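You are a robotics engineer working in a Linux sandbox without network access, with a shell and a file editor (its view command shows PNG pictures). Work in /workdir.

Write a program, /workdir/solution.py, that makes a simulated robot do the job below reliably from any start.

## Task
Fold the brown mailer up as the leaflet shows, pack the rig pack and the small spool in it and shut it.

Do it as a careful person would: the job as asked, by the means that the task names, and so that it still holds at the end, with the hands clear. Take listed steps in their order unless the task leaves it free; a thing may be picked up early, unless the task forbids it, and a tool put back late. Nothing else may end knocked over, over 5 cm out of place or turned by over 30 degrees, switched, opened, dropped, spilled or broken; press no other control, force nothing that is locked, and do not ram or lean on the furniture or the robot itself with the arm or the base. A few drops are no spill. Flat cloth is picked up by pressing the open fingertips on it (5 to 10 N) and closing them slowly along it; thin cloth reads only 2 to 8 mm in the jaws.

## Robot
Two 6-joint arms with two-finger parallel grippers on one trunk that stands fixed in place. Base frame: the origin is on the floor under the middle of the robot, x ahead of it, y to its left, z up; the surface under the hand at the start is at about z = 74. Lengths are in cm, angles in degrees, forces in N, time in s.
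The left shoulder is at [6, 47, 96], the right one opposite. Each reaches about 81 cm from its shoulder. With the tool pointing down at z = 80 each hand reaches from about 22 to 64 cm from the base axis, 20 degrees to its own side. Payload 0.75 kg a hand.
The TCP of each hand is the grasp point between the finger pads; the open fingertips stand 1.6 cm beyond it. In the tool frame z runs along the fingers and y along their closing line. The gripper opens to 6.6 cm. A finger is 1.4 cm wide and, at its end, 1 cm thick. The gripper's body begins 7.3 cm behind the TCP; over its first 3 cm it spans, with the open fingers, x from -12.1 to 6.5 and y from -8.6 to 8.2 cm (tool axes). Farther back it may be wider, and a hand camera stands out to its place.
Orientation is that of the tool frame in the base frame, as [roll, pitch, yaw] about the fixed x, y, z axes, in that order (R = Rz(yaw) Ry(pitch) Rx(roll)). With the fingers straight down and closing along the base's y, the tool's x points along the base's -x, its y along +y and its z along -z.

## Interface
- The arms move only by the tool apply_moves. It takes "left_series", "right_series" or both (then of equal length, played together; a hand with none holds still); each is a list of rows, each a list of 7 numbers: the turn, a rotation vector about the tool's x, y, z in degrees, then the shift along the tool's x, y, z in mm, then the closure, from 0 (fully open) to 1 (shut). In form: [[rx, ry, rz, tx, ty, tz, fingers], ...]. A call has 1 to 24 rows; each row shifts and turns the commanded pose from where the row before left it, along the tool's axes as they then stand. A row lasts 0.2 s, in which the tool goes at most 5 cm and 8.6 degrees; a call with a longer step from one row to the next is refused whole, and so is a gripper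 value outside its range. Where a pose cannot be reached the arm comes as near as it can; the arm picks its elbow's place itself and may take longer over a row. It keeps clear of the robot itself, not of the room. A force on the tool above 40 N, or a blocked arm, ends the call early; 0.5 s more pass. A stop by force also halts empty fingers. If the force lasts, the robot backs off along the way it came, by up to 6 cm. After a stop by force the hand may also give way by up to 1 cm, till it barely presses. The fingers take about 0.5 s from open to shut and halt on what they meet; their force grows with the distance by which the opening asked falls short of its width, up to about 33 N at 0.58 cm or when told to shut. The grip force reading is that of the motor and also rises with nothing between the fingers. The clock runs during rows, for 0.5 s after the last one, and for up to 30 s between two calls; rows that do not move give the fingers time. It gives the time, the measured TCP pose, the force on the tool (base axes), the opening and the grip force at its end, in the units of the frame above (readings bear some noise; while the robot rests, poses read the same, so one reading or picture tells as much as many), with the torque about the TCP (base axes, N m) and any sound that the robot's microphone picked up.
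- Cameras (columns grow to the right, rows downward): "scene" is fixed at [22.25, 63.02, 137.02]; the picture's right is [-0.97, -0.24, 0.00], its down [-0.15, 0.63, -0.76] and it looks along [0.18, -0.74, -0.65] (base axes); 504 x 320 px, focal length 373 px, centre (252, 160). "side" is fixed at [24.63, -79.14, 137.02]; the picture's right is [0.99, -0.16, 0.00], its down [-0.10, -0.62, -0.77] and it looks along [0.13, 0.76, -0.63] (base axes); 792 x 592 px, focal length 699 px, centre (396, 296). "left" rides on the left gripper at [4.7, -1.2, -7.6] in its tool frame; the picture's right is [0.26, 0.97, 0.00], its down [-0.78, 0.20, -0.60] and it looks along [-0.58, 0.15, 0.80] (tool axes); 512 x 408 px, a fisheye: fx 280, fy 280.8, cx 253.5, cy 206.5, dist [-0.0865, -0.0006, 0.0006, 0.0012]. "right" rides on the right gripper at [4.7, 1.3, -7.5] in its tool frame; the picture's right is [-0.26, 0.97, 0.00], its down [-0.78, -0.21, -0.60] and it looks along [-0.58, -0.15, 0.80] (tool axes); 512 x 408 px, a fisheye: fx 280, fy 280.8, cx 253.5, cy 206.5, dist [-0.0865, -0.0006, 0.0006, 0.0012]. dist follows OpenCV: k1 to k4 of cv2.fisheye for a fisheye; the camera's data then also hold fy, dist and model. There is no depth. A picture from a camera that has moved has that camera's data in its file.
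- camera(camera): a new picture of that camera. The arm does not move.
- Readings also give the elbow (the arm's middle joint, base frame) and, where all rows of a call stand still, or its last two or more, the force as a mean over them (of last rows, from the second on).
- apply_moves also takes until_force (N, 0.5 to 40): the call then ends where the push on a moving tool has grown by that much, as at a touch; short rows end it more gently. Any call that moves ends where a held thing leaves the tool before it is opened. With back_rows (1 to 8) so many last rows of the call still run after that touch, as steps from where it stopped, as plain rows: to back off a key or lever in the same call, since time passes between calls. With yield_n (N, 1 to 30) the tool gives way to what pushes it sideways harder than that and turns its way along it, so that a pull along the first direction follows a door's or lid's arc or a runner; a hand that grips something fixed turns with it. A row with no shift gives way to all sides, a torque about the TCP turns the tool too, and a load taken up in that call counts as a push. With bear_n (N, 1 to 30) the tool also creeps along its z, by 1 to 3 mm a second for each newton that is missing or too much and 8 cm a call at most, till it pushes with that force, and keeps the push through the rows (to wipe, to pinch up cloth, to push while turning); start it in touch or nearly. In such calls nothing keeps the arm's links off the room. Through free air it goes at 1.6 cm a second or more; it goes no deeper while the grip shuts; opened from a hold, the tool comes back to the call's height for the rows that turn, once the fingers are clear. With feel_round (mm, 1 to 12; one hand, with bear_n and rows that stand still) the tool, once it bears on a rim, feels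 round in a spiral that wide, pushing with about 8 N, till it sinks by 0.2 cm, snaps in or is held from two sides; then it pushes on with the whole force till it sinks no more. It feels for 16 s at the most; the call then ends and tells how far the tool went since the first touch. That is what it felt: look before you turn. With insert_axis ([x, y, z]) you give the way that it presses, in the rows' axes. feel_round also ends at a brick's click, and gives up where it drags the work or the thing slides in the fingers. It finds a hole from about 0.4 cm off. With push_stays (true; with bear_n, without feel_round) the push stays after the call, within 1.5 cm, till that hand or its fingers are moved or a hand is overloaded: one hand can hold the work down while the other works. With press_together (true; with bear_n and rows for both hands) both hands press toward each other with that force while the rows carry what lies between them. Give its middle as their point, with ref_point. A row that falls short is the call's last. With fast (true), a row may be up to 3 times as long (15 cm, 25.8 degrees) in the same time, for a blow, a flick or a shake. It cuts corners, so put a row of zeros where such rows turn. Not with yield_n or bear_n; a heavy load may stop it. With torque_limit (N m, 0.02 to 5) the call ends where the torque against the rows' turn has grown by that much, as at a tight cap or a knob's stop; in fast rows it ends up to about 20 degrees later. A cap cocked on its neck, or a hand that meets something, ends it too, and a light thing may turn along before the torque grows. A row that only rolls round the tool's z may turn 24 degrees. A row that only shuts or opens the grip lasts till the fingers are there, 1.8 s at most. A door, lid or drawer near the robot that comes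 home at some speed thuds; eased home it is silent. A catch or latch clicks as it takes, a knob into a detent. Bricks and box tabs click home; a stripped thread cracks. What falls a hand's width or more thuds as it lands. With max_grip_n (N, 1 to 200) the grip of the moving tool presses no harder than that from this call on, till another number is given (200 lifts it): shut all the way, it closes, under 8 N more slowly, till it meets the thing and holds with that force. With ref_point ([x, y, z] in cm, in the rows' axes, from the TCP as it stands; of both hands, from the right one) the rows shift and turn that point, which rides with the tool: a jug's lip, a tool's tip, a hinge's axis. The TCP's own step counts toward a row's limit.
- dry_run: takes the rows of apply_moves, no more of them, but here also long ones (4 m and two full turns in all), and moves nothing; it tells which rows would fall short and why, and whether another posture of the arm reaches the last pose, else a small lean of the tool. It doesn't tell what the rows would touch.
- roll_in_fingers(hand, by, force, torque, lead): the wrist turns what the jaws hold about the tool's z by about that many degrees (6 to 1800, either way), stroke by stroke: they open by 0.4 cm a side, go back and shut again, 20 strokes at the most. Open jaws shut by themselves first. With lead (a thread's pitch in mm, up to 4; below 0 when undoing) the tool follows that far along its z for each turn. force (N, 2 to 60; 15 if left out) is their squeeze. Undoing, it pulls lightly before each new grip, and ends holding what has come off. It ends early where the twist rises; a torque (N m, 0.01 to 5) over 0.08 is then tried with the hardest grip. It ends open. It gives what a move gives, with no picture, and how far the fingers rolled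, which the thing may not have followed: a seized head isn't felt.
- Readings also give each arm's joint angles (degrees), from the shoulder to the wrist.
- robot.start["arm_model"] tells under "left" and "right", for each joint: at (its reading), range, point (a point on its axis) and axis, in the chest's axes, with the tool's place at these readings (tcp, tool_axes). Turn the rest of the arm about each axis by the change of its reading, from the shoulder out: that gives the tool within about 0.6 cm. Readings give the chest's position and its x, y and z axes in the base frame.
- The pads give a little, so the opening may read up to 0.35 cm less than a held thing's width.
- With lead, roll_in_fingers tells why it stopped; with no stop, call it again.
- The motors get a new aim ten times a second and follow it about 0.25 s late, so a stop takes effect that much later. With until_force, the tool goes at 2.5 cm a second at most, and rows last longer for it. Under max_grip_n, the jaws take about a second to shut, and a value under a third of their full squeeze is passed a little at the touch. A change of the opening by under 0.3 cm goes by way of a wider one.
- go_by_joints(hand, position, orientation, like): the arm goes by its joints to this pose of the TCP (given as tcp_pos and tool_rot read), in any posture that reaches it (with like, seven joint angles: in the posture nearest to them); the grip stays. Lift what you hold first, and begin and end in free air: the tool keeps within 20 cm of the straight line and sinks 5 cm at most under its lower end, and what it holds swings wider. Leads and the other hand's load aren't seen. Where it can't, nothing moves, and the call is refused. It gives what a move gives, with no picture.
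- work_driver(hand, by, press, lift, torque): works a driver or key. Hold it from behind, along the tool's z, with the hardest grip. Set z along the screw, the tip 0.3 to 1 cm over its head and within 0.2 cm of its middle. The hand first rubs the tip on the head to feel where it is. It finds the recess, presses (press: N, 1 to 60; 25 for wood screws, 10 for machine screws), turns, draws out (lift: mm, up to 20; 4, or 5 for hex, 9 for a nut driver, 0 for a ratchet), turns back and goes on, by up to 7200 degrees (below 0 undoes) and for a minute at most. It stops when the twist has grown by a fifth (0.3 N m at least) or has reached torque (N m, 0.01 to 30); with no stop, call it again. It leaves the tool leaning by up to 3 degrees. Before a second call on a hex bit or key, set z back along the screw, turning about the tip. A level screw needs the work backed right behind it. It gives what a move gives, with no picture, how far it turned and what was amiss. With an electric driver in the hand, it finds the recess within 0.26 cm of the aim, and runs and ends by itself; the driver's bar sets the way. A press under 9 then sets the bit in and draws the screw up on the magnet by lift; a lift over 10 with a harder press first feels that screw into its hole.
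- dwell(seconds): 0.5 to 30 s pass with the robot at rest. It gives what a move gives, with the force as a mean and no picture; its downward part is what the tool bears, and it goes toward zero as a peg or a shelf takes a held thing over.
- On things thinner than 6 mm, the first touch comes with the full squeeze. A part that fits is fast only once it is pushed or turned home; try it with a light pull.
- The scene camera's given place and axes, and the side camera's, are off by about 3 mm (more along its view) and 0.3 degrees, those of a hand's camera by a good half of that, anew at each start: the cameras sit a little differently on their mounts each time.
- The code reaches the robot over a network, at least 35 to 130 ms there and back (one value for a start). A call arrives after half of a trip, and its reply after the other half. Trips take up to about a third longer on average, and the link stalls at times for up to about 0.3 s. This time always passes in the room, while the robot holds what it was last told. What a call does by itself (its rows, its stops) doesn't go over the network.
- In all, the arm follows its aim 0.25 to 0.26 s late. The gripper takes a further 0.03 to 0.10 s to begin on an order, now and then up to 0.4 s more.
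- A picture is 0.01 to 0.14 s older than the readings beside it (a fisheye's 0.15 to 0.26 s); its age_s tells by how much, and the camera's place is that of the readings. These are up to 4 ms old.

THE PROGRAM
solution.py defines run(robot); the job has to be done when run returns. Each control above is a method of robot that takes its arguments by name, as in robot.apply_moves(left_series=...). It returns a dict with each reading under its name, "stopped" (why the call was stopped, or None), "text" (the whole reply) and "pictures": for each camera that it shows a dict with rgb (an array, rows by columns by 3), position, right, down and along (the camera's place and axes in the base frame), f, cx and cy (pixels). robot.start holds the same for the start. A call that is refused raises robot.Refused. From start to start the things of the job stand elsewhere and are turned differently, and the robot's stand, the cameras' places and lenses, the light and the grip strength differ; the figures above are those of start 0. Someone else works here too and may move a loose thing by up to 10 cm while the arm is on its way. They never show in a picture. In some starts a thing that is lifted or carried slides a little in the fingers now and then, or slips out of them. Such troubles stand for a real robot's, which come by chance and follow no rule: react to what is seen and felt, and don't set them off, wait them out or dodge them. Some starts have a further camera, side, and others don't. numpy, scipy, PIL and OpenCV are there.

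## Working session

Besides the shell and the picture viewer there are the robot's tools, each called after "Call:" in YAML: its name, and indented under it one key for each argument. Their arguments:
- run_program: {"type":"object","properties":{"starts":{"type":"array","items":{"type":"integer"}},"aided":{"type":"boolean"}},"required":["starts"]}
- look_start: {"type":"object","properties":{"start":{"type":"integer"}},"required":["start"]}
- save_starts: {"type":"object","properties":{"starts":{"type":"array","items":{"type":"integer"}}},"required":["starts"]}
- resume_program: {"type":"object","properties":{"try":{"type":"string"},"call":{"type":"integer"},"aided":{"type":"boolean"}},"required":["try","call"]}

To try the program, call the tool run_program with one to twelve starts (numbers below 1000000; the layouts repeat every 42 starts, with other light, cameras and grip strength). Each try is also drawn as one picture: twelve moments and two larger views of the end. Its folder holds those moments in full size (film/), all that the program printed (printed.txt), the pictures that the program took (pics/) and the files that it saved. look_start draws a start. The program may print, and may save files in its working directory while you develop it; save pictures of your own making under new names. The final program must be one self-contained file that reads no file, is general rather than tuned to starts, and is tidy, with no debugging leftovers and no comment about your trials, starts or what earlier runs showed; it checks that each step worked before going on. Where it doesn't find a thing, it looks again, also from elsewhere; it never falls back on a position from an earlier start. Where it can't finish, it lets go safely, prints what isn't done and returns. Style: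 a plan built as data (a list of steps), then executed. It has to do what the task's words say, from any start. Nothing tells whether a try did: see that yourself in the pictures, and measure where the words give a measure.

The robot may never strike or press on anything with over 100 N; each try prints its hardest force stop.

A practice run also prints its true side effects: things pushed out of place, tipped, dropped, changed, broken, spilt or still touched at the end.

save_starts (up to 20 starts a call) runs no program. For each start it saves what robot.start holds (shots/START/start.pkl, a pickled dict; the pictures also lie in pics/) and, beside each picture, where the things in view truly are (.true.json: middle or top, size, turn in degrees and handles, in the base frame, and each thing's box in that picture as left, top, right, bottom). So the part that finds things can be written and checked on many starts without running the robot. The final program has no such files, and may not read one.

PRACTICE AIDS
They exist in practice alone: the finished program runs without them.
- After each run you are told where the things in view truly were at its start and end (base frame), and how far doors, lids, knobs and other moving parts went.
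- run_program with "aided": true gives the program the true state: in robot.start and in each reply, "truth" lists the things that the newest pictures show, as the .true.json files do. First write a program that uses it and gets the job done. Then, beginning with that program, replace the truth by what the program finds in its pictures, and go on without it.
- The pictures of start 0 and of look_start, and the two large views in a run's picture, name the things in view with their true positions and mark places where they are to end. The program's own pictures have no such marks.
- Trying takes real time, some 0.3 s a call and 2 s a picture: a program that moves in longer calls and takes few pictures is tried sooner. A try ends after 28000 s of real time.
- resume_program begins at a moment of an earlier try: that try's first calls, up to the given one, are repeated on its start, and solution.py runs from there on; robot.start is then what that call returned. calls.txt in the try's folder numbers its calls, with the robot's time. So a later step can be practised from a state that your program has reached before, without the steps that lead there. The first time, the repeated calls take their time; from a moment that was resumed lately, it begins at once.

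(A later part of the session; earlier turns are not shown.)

```bash
cd /workdir; ls; cat core.py
```

```text
__pycache__
ck
core.py
dev.py
exp.py
last.sh
pics
runs
shots
solution.py
start0
tools
view
import numpy as np, cv2, pickle
from scipy.spatial.transform import Rotation as Rot
from scipy.optimize import least_squares
from scipy.ndimage import map_coordinates
np.set_printoptions(precision=2,suppress=True,linewidth=170)
EX,EY,EZ=np.eye(3)
TABLE=74.0
def unit(v): v=np.asarray(v,float); return v/np.linalg.norm(v)
def turn(vec):
    return cv2.Rodrigues(np.radians(np.asarray(vec,float)))[0]
def rot(axis,deg): return turn(unit(axis)*deg)
def rv(R): return np.degrees(Rot.from_matrix(R).as_rotvec())
def frame(z,y):
    z=unit(z); y=np.asarray(y,float); y=unit(y-z*(y@z)); return np.column_stack([np.cross(y,z),y,z])
def sind(a): return np.sin(np.radians(a))
def cosd(a): return np.cos(np.radians(a))
def wrap(a): return (a+180)%360-180
SH={'left':np.array([6,47,96.]),'right':np.array([6,-47,96.])}
SIGN={'left':-1,'right':1}
TOOL=np.array([[0,0,1.],[0,1,0],[-1,0,0]])
LO=np.array([-175,-104,2,-175,-105,-175.]);HI=np.array([175,70,178,175,126,175.])
TIP=1.6
def fk(h,q):
    s=SIGN[h]; A=turn(EZ*s*q[0]); e=SH[h]+A@turn(EY*q[1])@[5.955,0,30]; B=A@turn(EY*(q[1]+q[2]-90)); w=e+B@[30,0,0]
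    R=B@turn(EX*s*q[3])@turn(EY*q[4])@turn(EX*s*q[5])@TOOL
    return w+19.97*R[:,2],R
def ik(h,p,R,near=None):
    s=SIGN[h]; w=np.asarray(p)-19.97*R[:,2]-SH[h]; az=np.degrees(np.arctan2(w[1],w[0])); r=np.hypot(w[0],w[1]); D=np.linalg.norm(w); L=30.585
    if D>60.55: return None
    q2=90-11.227-np.degrees(np.arctan2(w[2],r)+np.arccos((L*L+D*D-900)/(2*L*D)))
    q4=191.227-np.degrees(np.arccos((L*L+900-D*D)/(2*L*30)))
    M=(turn(EZ*az)@turn(EY*(q2+q4-90))).T@R@TOOL.T
    b=np.degrees(np.arccos(np.clip(M[0,0],-1,1))); a=np.degrees(np.arctan2(M[1,0],-M[2,0])); c=np.degrees(np.arctan2(M[0,1],M[0,2]))
    sols=[np.array([s*az,q2,q4,s*a,b,s*c]),np.array([s*az,q2,q4,wrap(s*a+180),-b,wrap(s*c+180)])]
    return sols[0] if near is None else min(sols,key=lambda q:abs(q-near).sum())
def read_pose(r,h): return np.array(r[h+'_tcp_pos']), Rot.from_euler('xyz',r[h+'_tool_rot'],degrees=True).as_matrix()
def read_joints(r,h):
    q=np.delete(np.array(r[h+'_joint angles']),2); return q
def project(c,P):
    q=(np.asarray(P)-c['position'])@np.array([c['right'],c['down'],c['along']]).T
    if c.get('model')=='fisheye':
        r=np.hypot(q[...,0],q[...,1])+1e-9; th=np.minimum(np.arctan2(r,q[...,2]),1.6); k=c['dist']; t2=th*th
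        d=th*(1+t2*(k[0]+t2*(k[1]+t2*(k[2]+t2*k[3]))))/r
        return np.stack([c['cx']+c['f']*d*q[...,0],c['cy']+c['fy']*d*q[...,1]],-1)
    z=np.maximum(q[...,2],1e-3)
    return np.stack([c['cx']+c['f']*q[...,0]/z,c['cy']+c['f']*q[...,1]/z],-1)
def moved(c,shift,R,about):
    o=dict(c); o['position']=about+R@(c['position']-about)+shift
    for k in('right','down','along'): o[k]=R@c[k]
    return o

def grav(h,q):
    "torque (Nm) that gravity puts on each joint, in the joint's + direction"
    s=SIGN[h]; A=turn(EZ*s*q[0]); e=A@turn(EY*q[1])@[5.955,0,30]; B=A@turn(EY*(q[1]+q[2]-90)); w=e+B@[30,0,0]; C=B@turn(EX*s*q[3]); R=C@turn(EY*q[4])@turn(EX*s*q[5])@TOOL
    ax=[EZ*s,A[:,1],A[:,1],s*B[:,0],C[:,1],s*R[:,2]]; at=[0*e,0*e,e,w,w,w]
    ms=[(1,.79,.69*e),(2,.74,e+(w-e)*.62),(5,.75,w+R@[-.5,0,8.5])]
    return np.array([sum(m*.0981*((c-at[j])[0]*ax[j][1]-(c-at[j])[1]*ax[j][0]) for k,m,c in ms if k>=j) for j in range(6)])
class Arm:
    def __init__(s,name,r):
        s.name=name; s.cal=np.zeros(12); s.grip=0.
        s.aim=read_pose(r,name); s.q=read_joints(r,name); s.want=s.q.copy(); s.dir=np.zeros(6)
        s.edge=np.zeros((2,6)); s.seen=np.ones((2,6))
    def true(s,q,cal=None):
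        "fingertip point and tool axes at the read joint angles q"
        cal=s.cal if cal is None else cal
        p,R=fk(s.name,q+cal[:6]); return p+cal[6:9]+TIP*R[:,2],R
    def solve(s,p,R,near=None):
        q=ik(s.name,p-s.cal[6:9]-TIP*R[:,2],R,None if near is None else near+s.cal[:6])
        if q is None: return None
        q=q-s.cal[:6]
        return q if (q>LO+1).all() and (q<HI-1).all() else None
    @property
    def goal(s): return s.true(s.want)
    @property
    def now(s): return s.true(s.q)
    def lag(s,q,d):
        "expected reading minus command for joints that last moved in direction d"
        g=grav(s.name,q)
        mid=np.array([0,.15,.35,0,0,0])+g*[0,.17,0,.7,.5,0]; half=np.array([.17,.55+.08*abs(g[1]),.45,.22,.22,.22])
        return mid-d*half+s.edge[0]*(1+d)/2+s.edge[1]*(1-d)/2
    push=np.zeros(3)
    def commands(s,path):
        out=[]; at=s.q.copy(); d=s.dir.copy()
        for q,_,F in path:
            dq=q-at; mv=abs(dq)>.08
            d=np.where(mv,np.sign(dq),d); at=np.where(mv,q,at); e=d.copy(); bend=0
            if F.any():
                T=jacobian(s.name,q)[:3].T@F*1.8/np.pi; bend=T/KP
                e*=max(0,1-np.linalg.norm(F)/8)
            out.append((q-s.lag(q,e)+bend,d.copy()))
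        return out

class Rig:
    def __init__(s,robot):
        s.robot=robot; s.r=robot.start; s.arms={h:Arm(h,s.r) for h in SH}; s.calls=0; s.log=[]
        s.L,s.R=s.arms['left'],s.arms['right']
    def __getstate__(s):
        return {k:v for k,v in s.__dict__.items() if k not in('robot','log')}
    def take(s,r):
        s.calls+=1; s.r={k:v for k,v in r.items() if k!='pictures'}
        for h,a in s.arms.items():
            q=read_joints(r,h); fine=ik(h,*read_pose(r,h),q)
            a.q=fine if fine is not None and abs(fine-q).max()<.3 else q
        extra=[l for l in r['text'].split('\n') if not l.startswith(('time','left_','right_','chest','left joints','right joints','stops so far'))]
        if extra or r['stopped']: print('   !!',r['stopped'],extra)
    def jump(s,a,p,R):
        q=a.solve(np.asarray(p,float),R); pc,Rc=fk(a.name,q)
        s.take(s.robot.go_by_joints(hand=a.name,position=pc.tolist(),orientation=Rot.from_matrix(Rc).as_euler('xyz',degrees=True).tolist(),like=np.insert(q,2,0).tolist()))
        a.aim=(pc,Rc); a.want=q; a.dir=np.zeros(6); a.push=np.zeros(3)
    def line(s,a,ways,step=3.,ang=6.):
        "joint rows through the fingertip poses ways"
        p,R=a.goal; g=a.grip; q=a.want; F=a.push; out=[]
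        for w in ways:
            if not isinstance(w,dict): w=dict(zip(('p','R','grip','step'),w))
            get=lambda k,d:d if w.get(k) is None else w[k]
            p1,R1,g1,F1=np.asarray(get('p',p),float),get('R',R),get('grip',g),np.asarray(get('push',F),float)
            v=rv(R.T@R1); n=int(max(get('rows',1),np.ceil(np.linalg.norm(p1-p)/get('step',step)-1e-6),np.ceil(np.linalg.norm(v)/ang-1e-6)))
            for i in range(1,n+1):
                q=a.solve(p+(p1-p)*i/n,R@turn(v*i/n),q)
                if q is None: raise RuntimeError(f'{a.name} out of reach {p+(p1-p)*i/n}')
                out.append((q,g1,F+(F1-F)*i/n))
            p,R,g,F=p1,R1,g1,F1
        return out
    def play(s,paths,free=False,**kw):
        n=max(len(p) for p in paths.values())
        paths={a:p+[p[-1]]*(n-len(p)) for a,p in paths.items()}
        cmds={a:a.commands(p) for a,p in paths.items()}
        rows={a:[] for a in paths}; marks=[]; aim={a:a.aim for a in paths}
        for i in range(n):
            to={a:fk(a.name,cmds[a][i][0]) for a in paths}
            k=int(np.ceil(max([1e-3]+[max(np.linalg.norm(to[a][0]-aim[a][0])/4.9,np.linalg.norm(rv(aim[a][1].T@to[a][1]))/8.5) for a in paths])))
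            for j in range(k):
                for a in paths:
                    p,R=aim[a]; v=rv(R.T@to[a][1])/(k-j); d=(to[a][0]-p)/(k-j)
                    rows[a].append([float(x) for x in(*v,*(R.T@d*10),paths[a][i][1])]); aim[a]=(p+d,R@turn(v))
                marks.append((i,dict(aim)))
        for b in range(0,len(marks),24):
            before={a:a.q for a in paths}
            s.take(s.robot.apply_moves(**{a.name+'_series':rows[a][b:b+24] for a in paths},**kw))
            i,aims=marks[min(b+23,len(marks)-1)]
            for a in paths:
                a.aim=aims[a]; a.want,a.grip,a.push=paths[a][i]; a.dir=cmds[a][i][1]
                s.log.append((a.name,free,a.want,cmds[a][i][0],a.q,a.dir,s.r[a.name+'_ft_force']))
                if free and b+24>=len(marks):
                    prev=paths[a][i-2][0] if i>=2 else before[a]
                    err=a.q-a.want
                    for j in range(6):
                        if (a.want[j]-prev[j])*a.dir[j]>.4 and abs(err[j])<2:
                            e=int(a.dir[j]<0); a.seen[e,j]+=1; a.edge[e,j]+=err[j]*max(.25,1/a.seen[e,j])
            if 'out of reach' in s.r['text']: raise RuntimeError('fell short')
            if s.r['stopped']:
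                for a in paths: a.aim=read_pose(s.r,a.name); a.want=a.q.copy(); a.push=np.zeros(3)
                break
        return s.r
    def go(s,a,*ways,step=3.,ang=6.,free=False,**kw):
        return s.play({a:s.line(a,ways,step,ang)},free,**kw)
    def pic(s,cam):
        c=s.robot.camera(camera=cam); s.calls+=1; s.r['truth']=c.get('truth'); p=c['pictures'][cam]
        if cam in s.arms: p['q']=s.arms[cam].q.copy(); p['hand']=cam
        return p
    def camera_of(s,p,cal=None):
        "the picture's camera at its calibrated place"
        a=s.arms[p['hand']]; cal=a.cal if cal is None else cal
        p0,R0=a.true(p['q'],np.zeros(12)); p1,R1=a.true(p['q'],cal)
        return moved(p,p1-p0+R1@cal[9:12],R1@R0.T,p0)

HALF=[(0,26.2),(5.1,26.2),(6.2,25.9),(7.0,25.1),(7.3,24),(7.3,21.05),(7.85,21.05),(7.85,20.35),(12.7,18.65),(12.7,15.5),(11.5,13.7),(10.3,12.4),(9,11.55),(8.4,11.2),(8.55,10.8),(10.8,10.65),(13.3,9.2),(13.3,6),(13.1,5.35),(14.7,5.3),(14.7,4.95),(20.95,4.6),(20.95,.95),(21.3,.9),(21.3,-.9),(20.95,-.95),(20.95,-4.6),(14.7,-4.95),(14.7,-5.3),(13.1,-5.35),(13.3,-6),(13.3,-9.15),(10.8,-10.6),(8.55,-10.75),(8.55,-10.95),(1.05,-10.95),(.75,-10.2),(0,-9.9)]
OUT=np.array(HALF+[(-x,y) for x,y in HALF[-2:0:-1]],float)
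def samples(step=.5):
    P=[];N=[]
    for a,b in zip(OUT,np.roll(OUT,-1,0)):
        L=np.linalg.norm(b-a); n=int(L/step)
        if L<1: continue
        t=(b-a)/L
        for k in range(n): P.append([*(a+(b-a)*(k+.5)/n),0]); N.append([-t[1],t[0],0])
    return np.array(P),np.array(N)
P2,N2=samples()
def brownness(rgb):
    im=cv2.GaussianBlur(rgb.astype(np.float32),(0,0),.8)
    return (im[...,0]-im[...,2])/(im.sum(-1)+30), im.sum(-1)
def fit_flat(c,pose,about,ranges=(34,26,18,12,8,5,3,3)):
    Rz=turn(EZ*pose[2]); N=N2@Rz.T; P=P2@Rz.T+[pose[0],pose[1],TABLE+.3]
    P[:,2]-=.25*(((c['position']-P)*N).sum(1)>0)
    f,lum=brownness(c['rgb']); x=np.zeros(6); dark=.55*np.percentile(lum,70)
    cam=lambda x:moved(c,x[:3],turn(x[3:]),about)
    for rng in ranges:
        m=cam(x); u=project(m,P); T=np.cross(N,EZ); t=project(m,P+T*.1)-u; n=np.c_[-t[:,1],t[:,0]]; n/=np.linalg.norm(n,axis=1,keepdims=True)+1e-9
        n*=np.sign((n*(project(m,P+N*.1)-u)).sum(1))[:,None]
        s=np.arange(-rng-3,rng+3.01,.5); uv=u[:,None]+n[:,None]*s[None,:,None]
        F=map_coordinates(f,[uv[...,1],uv[...,0]],order=1,cval=np.nan); L=map_coordinates(lum,[uv[...,1],uv[...,0]],order=1,cval=0)
        G=np.nan_to_num(np.where((L[:,12:]>dark)&(L[:,:-12]>dark),F[:,3:-9]-F[:,9:-3],0)); k=G.argmax(1); ok=(G.max(1)>.06)&((P-m['position'])@m['along']>1)
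        w=np.maximum(G-.6*G.max(1,keepdims=True),0)*(abs(np.arange(G.shape[1])-k[:,None])<=5)
        tgt=u+n*((w*s[6:-6]).sum(1)/(w.sum(1)+1e-9))[:,None]
        res=lambda x:np.r_[((project(cam(x),P[ok])-tgt[ok])*n[ok]).sum(1),x[:3]/2,x[3:]/10]
        r=least_squares(res,x,loss='cauchy',f_scale=max(.7,rng/5)); x=r.x
    e=abs(res(x)[:-6])
    return cam(x),int((e<1).sum()),np.linalg.inv(r.jac.T@r.jac)
def axes(c): return np.array([c['right'],c['down'],c['along']]).T
def calibrate(rig,a,shots):
    "shots: (picture, true camera, covariance)"
    sd=np.array([2,1,1,4,4,4,.7,.7,.7,.18,.18,.18])
    def res(cal,w=True):
        out=[]
        for p,c,cov in shots:
            m=rig.camera_of(p,cal); tip=a.true(p['q'],cal)[0]; D=axes(c)@axes(m).T
            e=np.r_[c['position']+D@(tip-m['position'])-tip,rv(D)]
            out.append(np.linalg.solve(np.linalg.cholesky(cov*2+np.diag([.1]*3+[.3]*3)**2),e) if w else e)
        return np.r_[np.ravel(out),cal/sd] if w else np.array(out)
    a.cal=least_squares(res,a.cal,loss='soft_l1',f_scale=2).x
    return res(a.cal,False)

def jacobian(h,q):
    p,R=fk(h,q); J=np.zeros((6,6))
    for j in range(6):
        e=np.zeros(6); e[j]=.01; p1,R1=fk(h,q+e); J[:,j]=np.r_[p1-p,rv(R1@R.T)]/.01
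    return J
KP=np.array([2.6,4.4,5.5,.9,1.7,.5])
def drop(R,grip=1):
    "how far the lowest corner of the fingertips lies under their middle"
    return .67*abs(R[2,0])+(.8+3.4*(1-grip))*abs(R[2,1])
def torques(a,F):
    return (jacobian(a.name,a.q)[:3].T@F)*180/np.pi/100
def raw(rig,cmds,still=2):
    ser={}
    for a,q in cmds.items():
        p,R=a.aim; p1,R1=fk(a.name,q)
        ser[a.name+'_series']=[[float(x) for x in(*rv(R.T@R1),*(R.T@(p1-p)*10),a.grip)]]+[[0,0,0,0,0,0,float(a.grip)]]*still
        a.aim=(p1,R1)
    rig.take(rig.robot.apply_moves(**ser))
    for a in cmds:
        if rig.r['stopped']: a.aim=read_pose(rig.r,a.name)
        a.want=a.q.copy()
def force(rig,a): return np.array(rig.r.get(a.name+'_mean force') or rig.r[a.name+'_ft_force'])
def press(rig,a,F,tries=4,tol=3):
    F=np.asarray(F,float)
    q=a.q-a.lag(a.q,np.zeros(6))+torques(a,F)/KP+[0,.4,.1,0,0,0]
    for i in range(tries):
        raw(rig,{a:q}); e=F+force(rig,a)
        print('   press',force(rig,a),a.now[0])
        if np.linalg.norm(e)<tol: break
        q=q+torques(a,e*min(1,8/np.linalg.norm(e)))/KP*.8
def both(rig,ways,**kw):
    return rig.play({a:rig.line(a,w) for a,w in ways.items()},**kw)

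HINGES={'front':(None,(0,-5.15),(0,-1)),'back':(None,(0,5.15),(0,1)),'lid':('back',(0,10.95),(0,1)),'tuck':('lid',(0,20.96),(0,1))}
for side,sg in (('L',-1),('R',1)):
    for name,parent,x in (('fear','front',8.5),('bear','back',8.5),('wing','lid',7.68),('outer',None,8.83),('top','outer'+side,14.62),('inner','top'+side,15.31)):
        HINGES[name+side]=(parent,(sg*x,0),(sg,0))
def place(panel,angles):
    "rotation and shift that take a point of the flat blank's middle plane to its folded place"
    if panel is None or panel=='base': return np.eye(3),np.array([0,0,.15])
    parent,at,out=HINGES[panel]; R,t=place(parent,angles); at=np.array([*at,0.])
    H=turn(np.array([out[1],-out[0],0.])*angles.get(panel,0))
    return R@H,t+R@(at-H@at)
```

```bash
cd /workdir; cat exp.py; cat solution.py; ls runs | tail -20
```

```text
from core import *
import os
class Box:
    def __init__(s,pose): s.pose=np.array(pose,float)
    @property
    def R(s): return turn(EZ*s.pose[2])
    def at(s,x,y,z): return s.R@[x,y,z]+[s.pose[0],s.pose[1],TABLE]
    def local(s,p): return s.R.T@(p-[s.pose[0],s.pose[1],TABLE])
    def tool(s,az,tilt,spin):
        "hand leaning by tilt toward the mailer-frame azimuth az; spin = azimuth of tool y before the lean"
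        R0=frame(-EZ,[cosd(spin),sind(spin),0])
        return s.R@turn(np.array([-sind(az),cosd(az),0])*tilt)@R0
def truth(rig):
    return {t['name']:t for t in rig.r.get('truth') or []}
def boxtruth(rig):
    m=truth(rig)['brown mailer']; return Box([*m['centre'][:2],m['yaw']])
def show(rig,a,box,tag=''):
    T=truth(rig); m=T.get('brown mailer')
    ang={''.join(w[0] for w in n[13:].split()):t['now'] for n,t in T.items() if 'now' in t and abs(t['now'])>0.9}
    print(tag,a.name[0],'want',box.local(a.goal[0]),'is',box.local(a.now[0]),'F',(box.R.T@rig.r[a.name+'_ft_force']).round(0),ang,(box.local(np.array(m['centre'])).round(1),round(m['yaw']-box.pose[2]),m['tilt']) if m else '')
def save(rig,name,**kw):
    pickle.dump((rig,kw),open(f'/workdir/ck/{name}.pkl','wb')); print('CHECKPOINT',name,'call',rig.calls)
def load(robot,name):
    rig,kw=pickle.load(open(f'/workdir/ck/{name}.pkl','rb')); rig.robot=robot; rig.log=[]; return rig,kw
def survey(rig,box):
    for a,o,sg in ((rig.L,rig.R,1),(rig.R,rig.L,-1)):
        az=180 if sg>0 else 0; shots=[]
        rig.jump(o,[32,-sg*38,100],frame(-EZ,EY))
        for k,(x,y,z,daz,tilt,spin) in enumerate([(9,-4,16,0,15,180),(8,-4,9,0,40,180),(5,-6,14,50,30,150),(12,-2,11,-40,30,210),(10,-5,12,20,25,230),(12,-3,15,0,35,130)]):
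            p,R=box.at(-sg*x,y,z),box.tool(az+sg*daz,tilt,spin)
            if k==0: rig.jump(a,p,R)
            else: rig.go(a,(p,R,0),free=True); show(rig,a,box)
            pic=rig.pic(a.name); c,n,cov=fit_flat(rig.camera_of(pic),box.pose,a.now[0]); shots.append((pic,c,cov))
            e=calibrate(rig,a,shots); print(n,e[-1])
        print(a.cal,'\n',e,'\n',a.edge)
def angs(rig):
    return {''.join(w[0] for w in n[13:].split()):t['now'] for n,t in truth(rig).items() if 'now' in t}
def resume(robot,name='s1',rise=2):
    "calibration from a checkpoint, commanded poses resynchronised"
    old,kw=pickle.load(open(f'/workdir/ck/{name}.pkl','rb')); rig=Rig(robot)
    for h,a in rig.arms.items():
        a.cal=old.arms[h].cal; a.grip=float(np.clip(1-robot.start[h+'_grip_width']/6.6,0,1))
    rig.take(dict(robot.start,stopped=None,text='time')); rig.calls=0
    for a in rig.arms.values():
        p,R=a.now; rig.jump(a,p+rise*EZ,R)
    return rig
G=lambda w:float(np.clip(1-w/6.6,0,1))
def straddle(rig,a,box,hinge,az,reach,top,spin,rep,press=22,grip=11,rate=5.,c=.45):
    "hinge: point (X,Y); az: inward direction; reach: horizontal distance hinge-edge"
    n=box.R@[cosd(az),sind(az),0]; H=box.at(*hinge,0)
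    def pose(th,w):
        Rt=box.tool(az,th,spin); u=n*cosd(th)-EZ*sind(th)
        if th>=0: return H+(c+.85)*n+.3*EZ-(w/2+.85)*u,Rt
        return H+c*n+max(.3,(w+.85)*sind(-th))*EZ-w/2*u,Rt
    def way(th,w,F,g,up=0,**k):
        p,Rt=pose(th,w); return dict(p=p+up*EZ,R=Rt,push=-F*EZ,grip=g,**k)
    w0=min(6.6,reach+c+.8)
    rig.go(a,way(-3,w0,0,G(w0),max(1.5,6.3-reach)),way(-3,w0,0,G(w0),.6),way(-2.5,w0,press,G(w0),rows=3)); rep('flat')
    w=reach+.15; g=G(w-1.1)
    rig.go(a,way(-2.5,w,press,g,rows=2),max_grip_n=grip); rep('squeeze')
    w=rig.r[a.name+'_grip_width']
    rig.go(a,*[way(th,w-.012*th,press,g) for th in np.arange(1,top+1,rate)]); rep('up')
    w-=.012*top
    rig.go(a,way(top,w,0,g,.3,rows=2),way(top-5,w,0,0,1),way(0,6.6,0,0,1.5)); rep('open')
NAMES={'fw':'front','bw':'back','l':'lid','tf':'tuck','lfe':'fearL','rfe':'fearR','lbe':'bearL','rbe':'bearR','llw':'wingL','rlw':'wingR','low':'outerL','row':'outerR','lwt':'topL','rwt':'topR','liw':'innerL','riw':'innerR'}
class Seen:
    "newest true values"
    def __init__(s,rig): s.rig=rig; s.A={}; s.box=None
    def update(s):
        for k,v in angs(s.rig).items(): s.A[NAMES.get(k,k)]=v
        m=truth(s.rig).get('brown mailer')
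        if m: s.box=Box([*m['centre'][:2],m['yaw']]); s.tilt=m['tilt']
        return s
    def look(s,*cams):
        for c in cams or ('side',): s.rig.pic(c); s.update()
        return s.box
    def rep(s,tag,a=None):
        s.update(); a=a or s.rig.L; b=s.box; r=s.rig.r
        print(tag,'%.0f'%r['time'],b.R.T@(a.now[0]-a.goal[0]),'w',r[a.name+'_grip_width'],r[a.name+'_finger_force'],(b.R.T@r[a.name+'_ft_force']).round(0),' '.join(f'{k}={v:.0f}' for k,v in s.A.items() if abs(v)>1.5),b.pose,s.tilt or '')
def pinch_pose(box,panel,angles,at,az,sign=1,off=0):
    "tool lying in the panel's plane, coming from the flat azimuth az"
    R,t=place(panel,angles); d=R@[cosd(az),sind(az),0]
    return box.at(*(R@[*at,off]+t)),box.R@frame(-d,sign*R[:,2])
import sys; sys.path.insert(0,'/workdir')
from exp import *
def run(robot):
    rig=resume(robot); L,R=rig.L,rig.R
    S=Seen(rig); box=S.look()
    for goal,N in (([38,16,-85],8),([38,22,-95],14),([38,22,-95],8)):
        a=box.pose; goal=np.array(goal,float)
        pose=lambda f,z:(Box(a+(goal-a)*f).at(0,3,z),Box(a+(goal-a)*f).tool(0,0,180))
        rig.go(L,(*pose(0,3),0),pose(0,1),dict(p=pose(0,.3)[0],push=-N*EZ,rows=2)); p0=L.now[0]; S.rep('down'); a0=S.box.pose
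        d=pose(1,0)[0]-pose(0,0)[0]; n=int(np.linalg.norm(d)/.7)+3
        rig.go(L,*[dict(p=pose(f,.3)[0],R=pose(f,.3)[1],push=-N*EZ+.45*N*unit(d)) for f in np.arange(1,n+1)/n]); S.rep('drag')
        print(L.now[0]-p0,S.box.at(0,3,0)-Box(a0).at(0,3,0))
        rig.go(L,dict(push=0*EZ,p=pose(1,2)[0],rows=2)); box=S.look(); S.rep('up')
    phi=0
    for i in range(3):
        straddle(rig,L,box,(-7.68,16.8),0,5.02*cosd(phi),41,0,S.rep,c=.5)
        if rig.r['stopped']: return
        box=S.look('scene','side'); phi=S.A['wingL']
        if phi>22: break
    S.rep('end')
017_start0
018_start0
019_start0
020_start0
021_start0
021_start13
021_start20
022_start0
023_start0
024_start0
025_start0
026_start0
027_start0
028_start0
029_start0
030_start0
031_start0
032_start0
033_start0
034_start0
```

```bash
cd /workdir; cat runs/033_start0/solution.py; ls runs/034_start0 runs/034_start0/film; tail -30 runs/034_start0/printed.txt; cat shots/0/*.true.json 2>/dev/null | head -100; ls shots/0 shots/0/pics
```

```text
import sys; sys.path.insert(0,'/workdir')
from exp import *
def run(robot):
    rig=resume(robot); L,R=rig.L,rig.R
    rig.pic('side'); box=boxtruth(rig)
    def rep(tag):
        A=angs(rig); m=truth(rig)['brown mailer']; p,Rn=L.now
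        print(tag,rig.r['time'],box.local(p)-box.local(L.goal[0]),(box.R.T@rig.r['left_ft_force']).round(0),(box.R.T@rig.r['right_ft_force']).round(0),A.get('fw'),A.get('lfe'),box.local(np.array(m['centre']))[:2],m['yaw'],m['tilt'])
    if angs(rig)['fw']<18: return
    Rr=box.tool(0,38,180); H=np.array([6.5,3,.3+drop(Rr,1)])
    rig.go(R,(box.at(*H)+4*EZ,Rr,1),(box.at(*H)+.7*EZ,),free=True)
    rig.go(R,dict(p=box.at(*H),push=[0,0,-24],rows=2)); show(rig,R,box)
    Rt=box.tool(180,20,270); X=-1
    rig.go(L,(box.at(X,-8,7),Rt,0),dict(p=box.at(X,-11.8,7),grip=1,rows=4),free=True,max_grip_n=200)
    def at(a):
        if a<=90: return box.at(X,-5.15-5.8*cosd(a)-.15*sind(a)-.9,.15+5.8*sind(a)-1.2)
        return box.at(X,-5.15-4.6*cosd(a)-.15*sind(a)-.85*(a<170),.35+4.6*sind(a)-.15*cosd(a))
    rig.go(L,(at(20)-.5*box.R[:,1],)); rep('start'); a=20
    for top,t in ((130,0),(130,5),(130,15),(130,30),(130,60)):
        rig.go(L,*[(at(x)+(x<60)*.3*box.R[:,1],) for x in np.arange(a,top+1,10)]); rep(f'push {top}')
        if angs(rig)['fw']<50: return
        for k in range(int(np.ceil(t/30))): rig.take(robot.dwell(seconds=min(t,30))); rep('dwell')
        a=60
        rig.go(L,*[(at(x),) for x in (120,110,100,90)],(at(90)-4*box.R[:,1],)); rep('back')
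    rig.take(robot.dwell(seconds=30)); rep('dwell')
runs/034_start0:
calls.txt
film
film.png
pics
printed.txt
solution.py

runs/034_start0/film:
00_51s.png
01_58s.png
02_58s.png
03_64s.png
04_71s.png
05_71s.png
06_79s.png
07_79s.png
08_85s.png
09_88s.png
10_88s.png
11_88s.png
down 58 [-0.37 -0.11  0.1 ] w 6.62 0.1 [-5. -3.  7.]  [ 38.    9.5 -81. ] 
drag 61 [ 0.23 -0.06  0.05] w 6.55 0.2 [7. 1. 8.]  [ 38.3  12.6 -83. ] 
[ 0.15  5.71 -0.04] [0.31 3.   0.  ]
up 62 [-0.34  0.07 -0.12] w 6.61 0.0 [ 1.  1. -2.]  [ 38.3  12.8 -83. ] 
down 64 [-0.26 -0.26  0.05] w 6.56 0.0 [-4. -2. 10.]  [ 38.3  12.8 -83. ] 
drag 68 [0.13 0.04 0.02] w 6.6 0.2 [ 8.  2. 12.]  [ 38.   19.3 -86. ] 
[ 0.04  8.21 -0.02] [-0.28  6.34  0.  ]
up 69 [-0.2   0.12  0.11] w 6.6 0.2 [ 2.  3. -1.]  [ 38.   19.6 -86. ] 
down 71 [ 0.17 -0.17  0.22] w 6.6 0.0 [-0.  0.  2.]  [ 38.   19.6 -86. ] 
drag 72 [0.25 0.07 0.01] w 6.6 0.1 [7. 2. 8.]  [ 37.9  20.6 -87. ] 
[ 0.23  1.87 -0.21] [-0.1   0.95  0.  ]
up 73 [-0.1   0.05  0.03] w 6.6 0.1 [ 2.  3. -2.]  [ 37.8  20.7 -87. ] 
flat 82 [-0.21 -0.29 -0.06] w 6.3 0.0 [-1. -2. 21.]  [ 37.8  20.7 -87. ] 
squeeze 83 [-0.61 -0.26 -0.03] w 5.54 0.4 [-3. -4. 17.]  [ 37.9  20.8 -87. ] 
up 85 [-0.38 -0.2  -0.1 ] w 4.9 8.3 [ -8. -10.  22.] wingL=54 [ 37.9  20.8 -87. ] 
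open 88 [0.06 0.06 0.13] w 6.58 0.0 [ 2.  4. -2.] wingL=23 [ 38.   20.2 -89. ] 
end 88 [0.06 0.06 0.13] w 6.58 0.0 [ 2.  4. -2.] wingL=23 [ 38.   20.2 -89. ] 
shots/0:
pics
start.pkl

shots/0/pics:
000_left.json
000_left.png
000_left.true.json
000_right.json
000_right.png
000_right.true.json
000_scene.json
000_scene.png
000_scene.true.json
000_side.json
000_side.png
000_side.true.json
```

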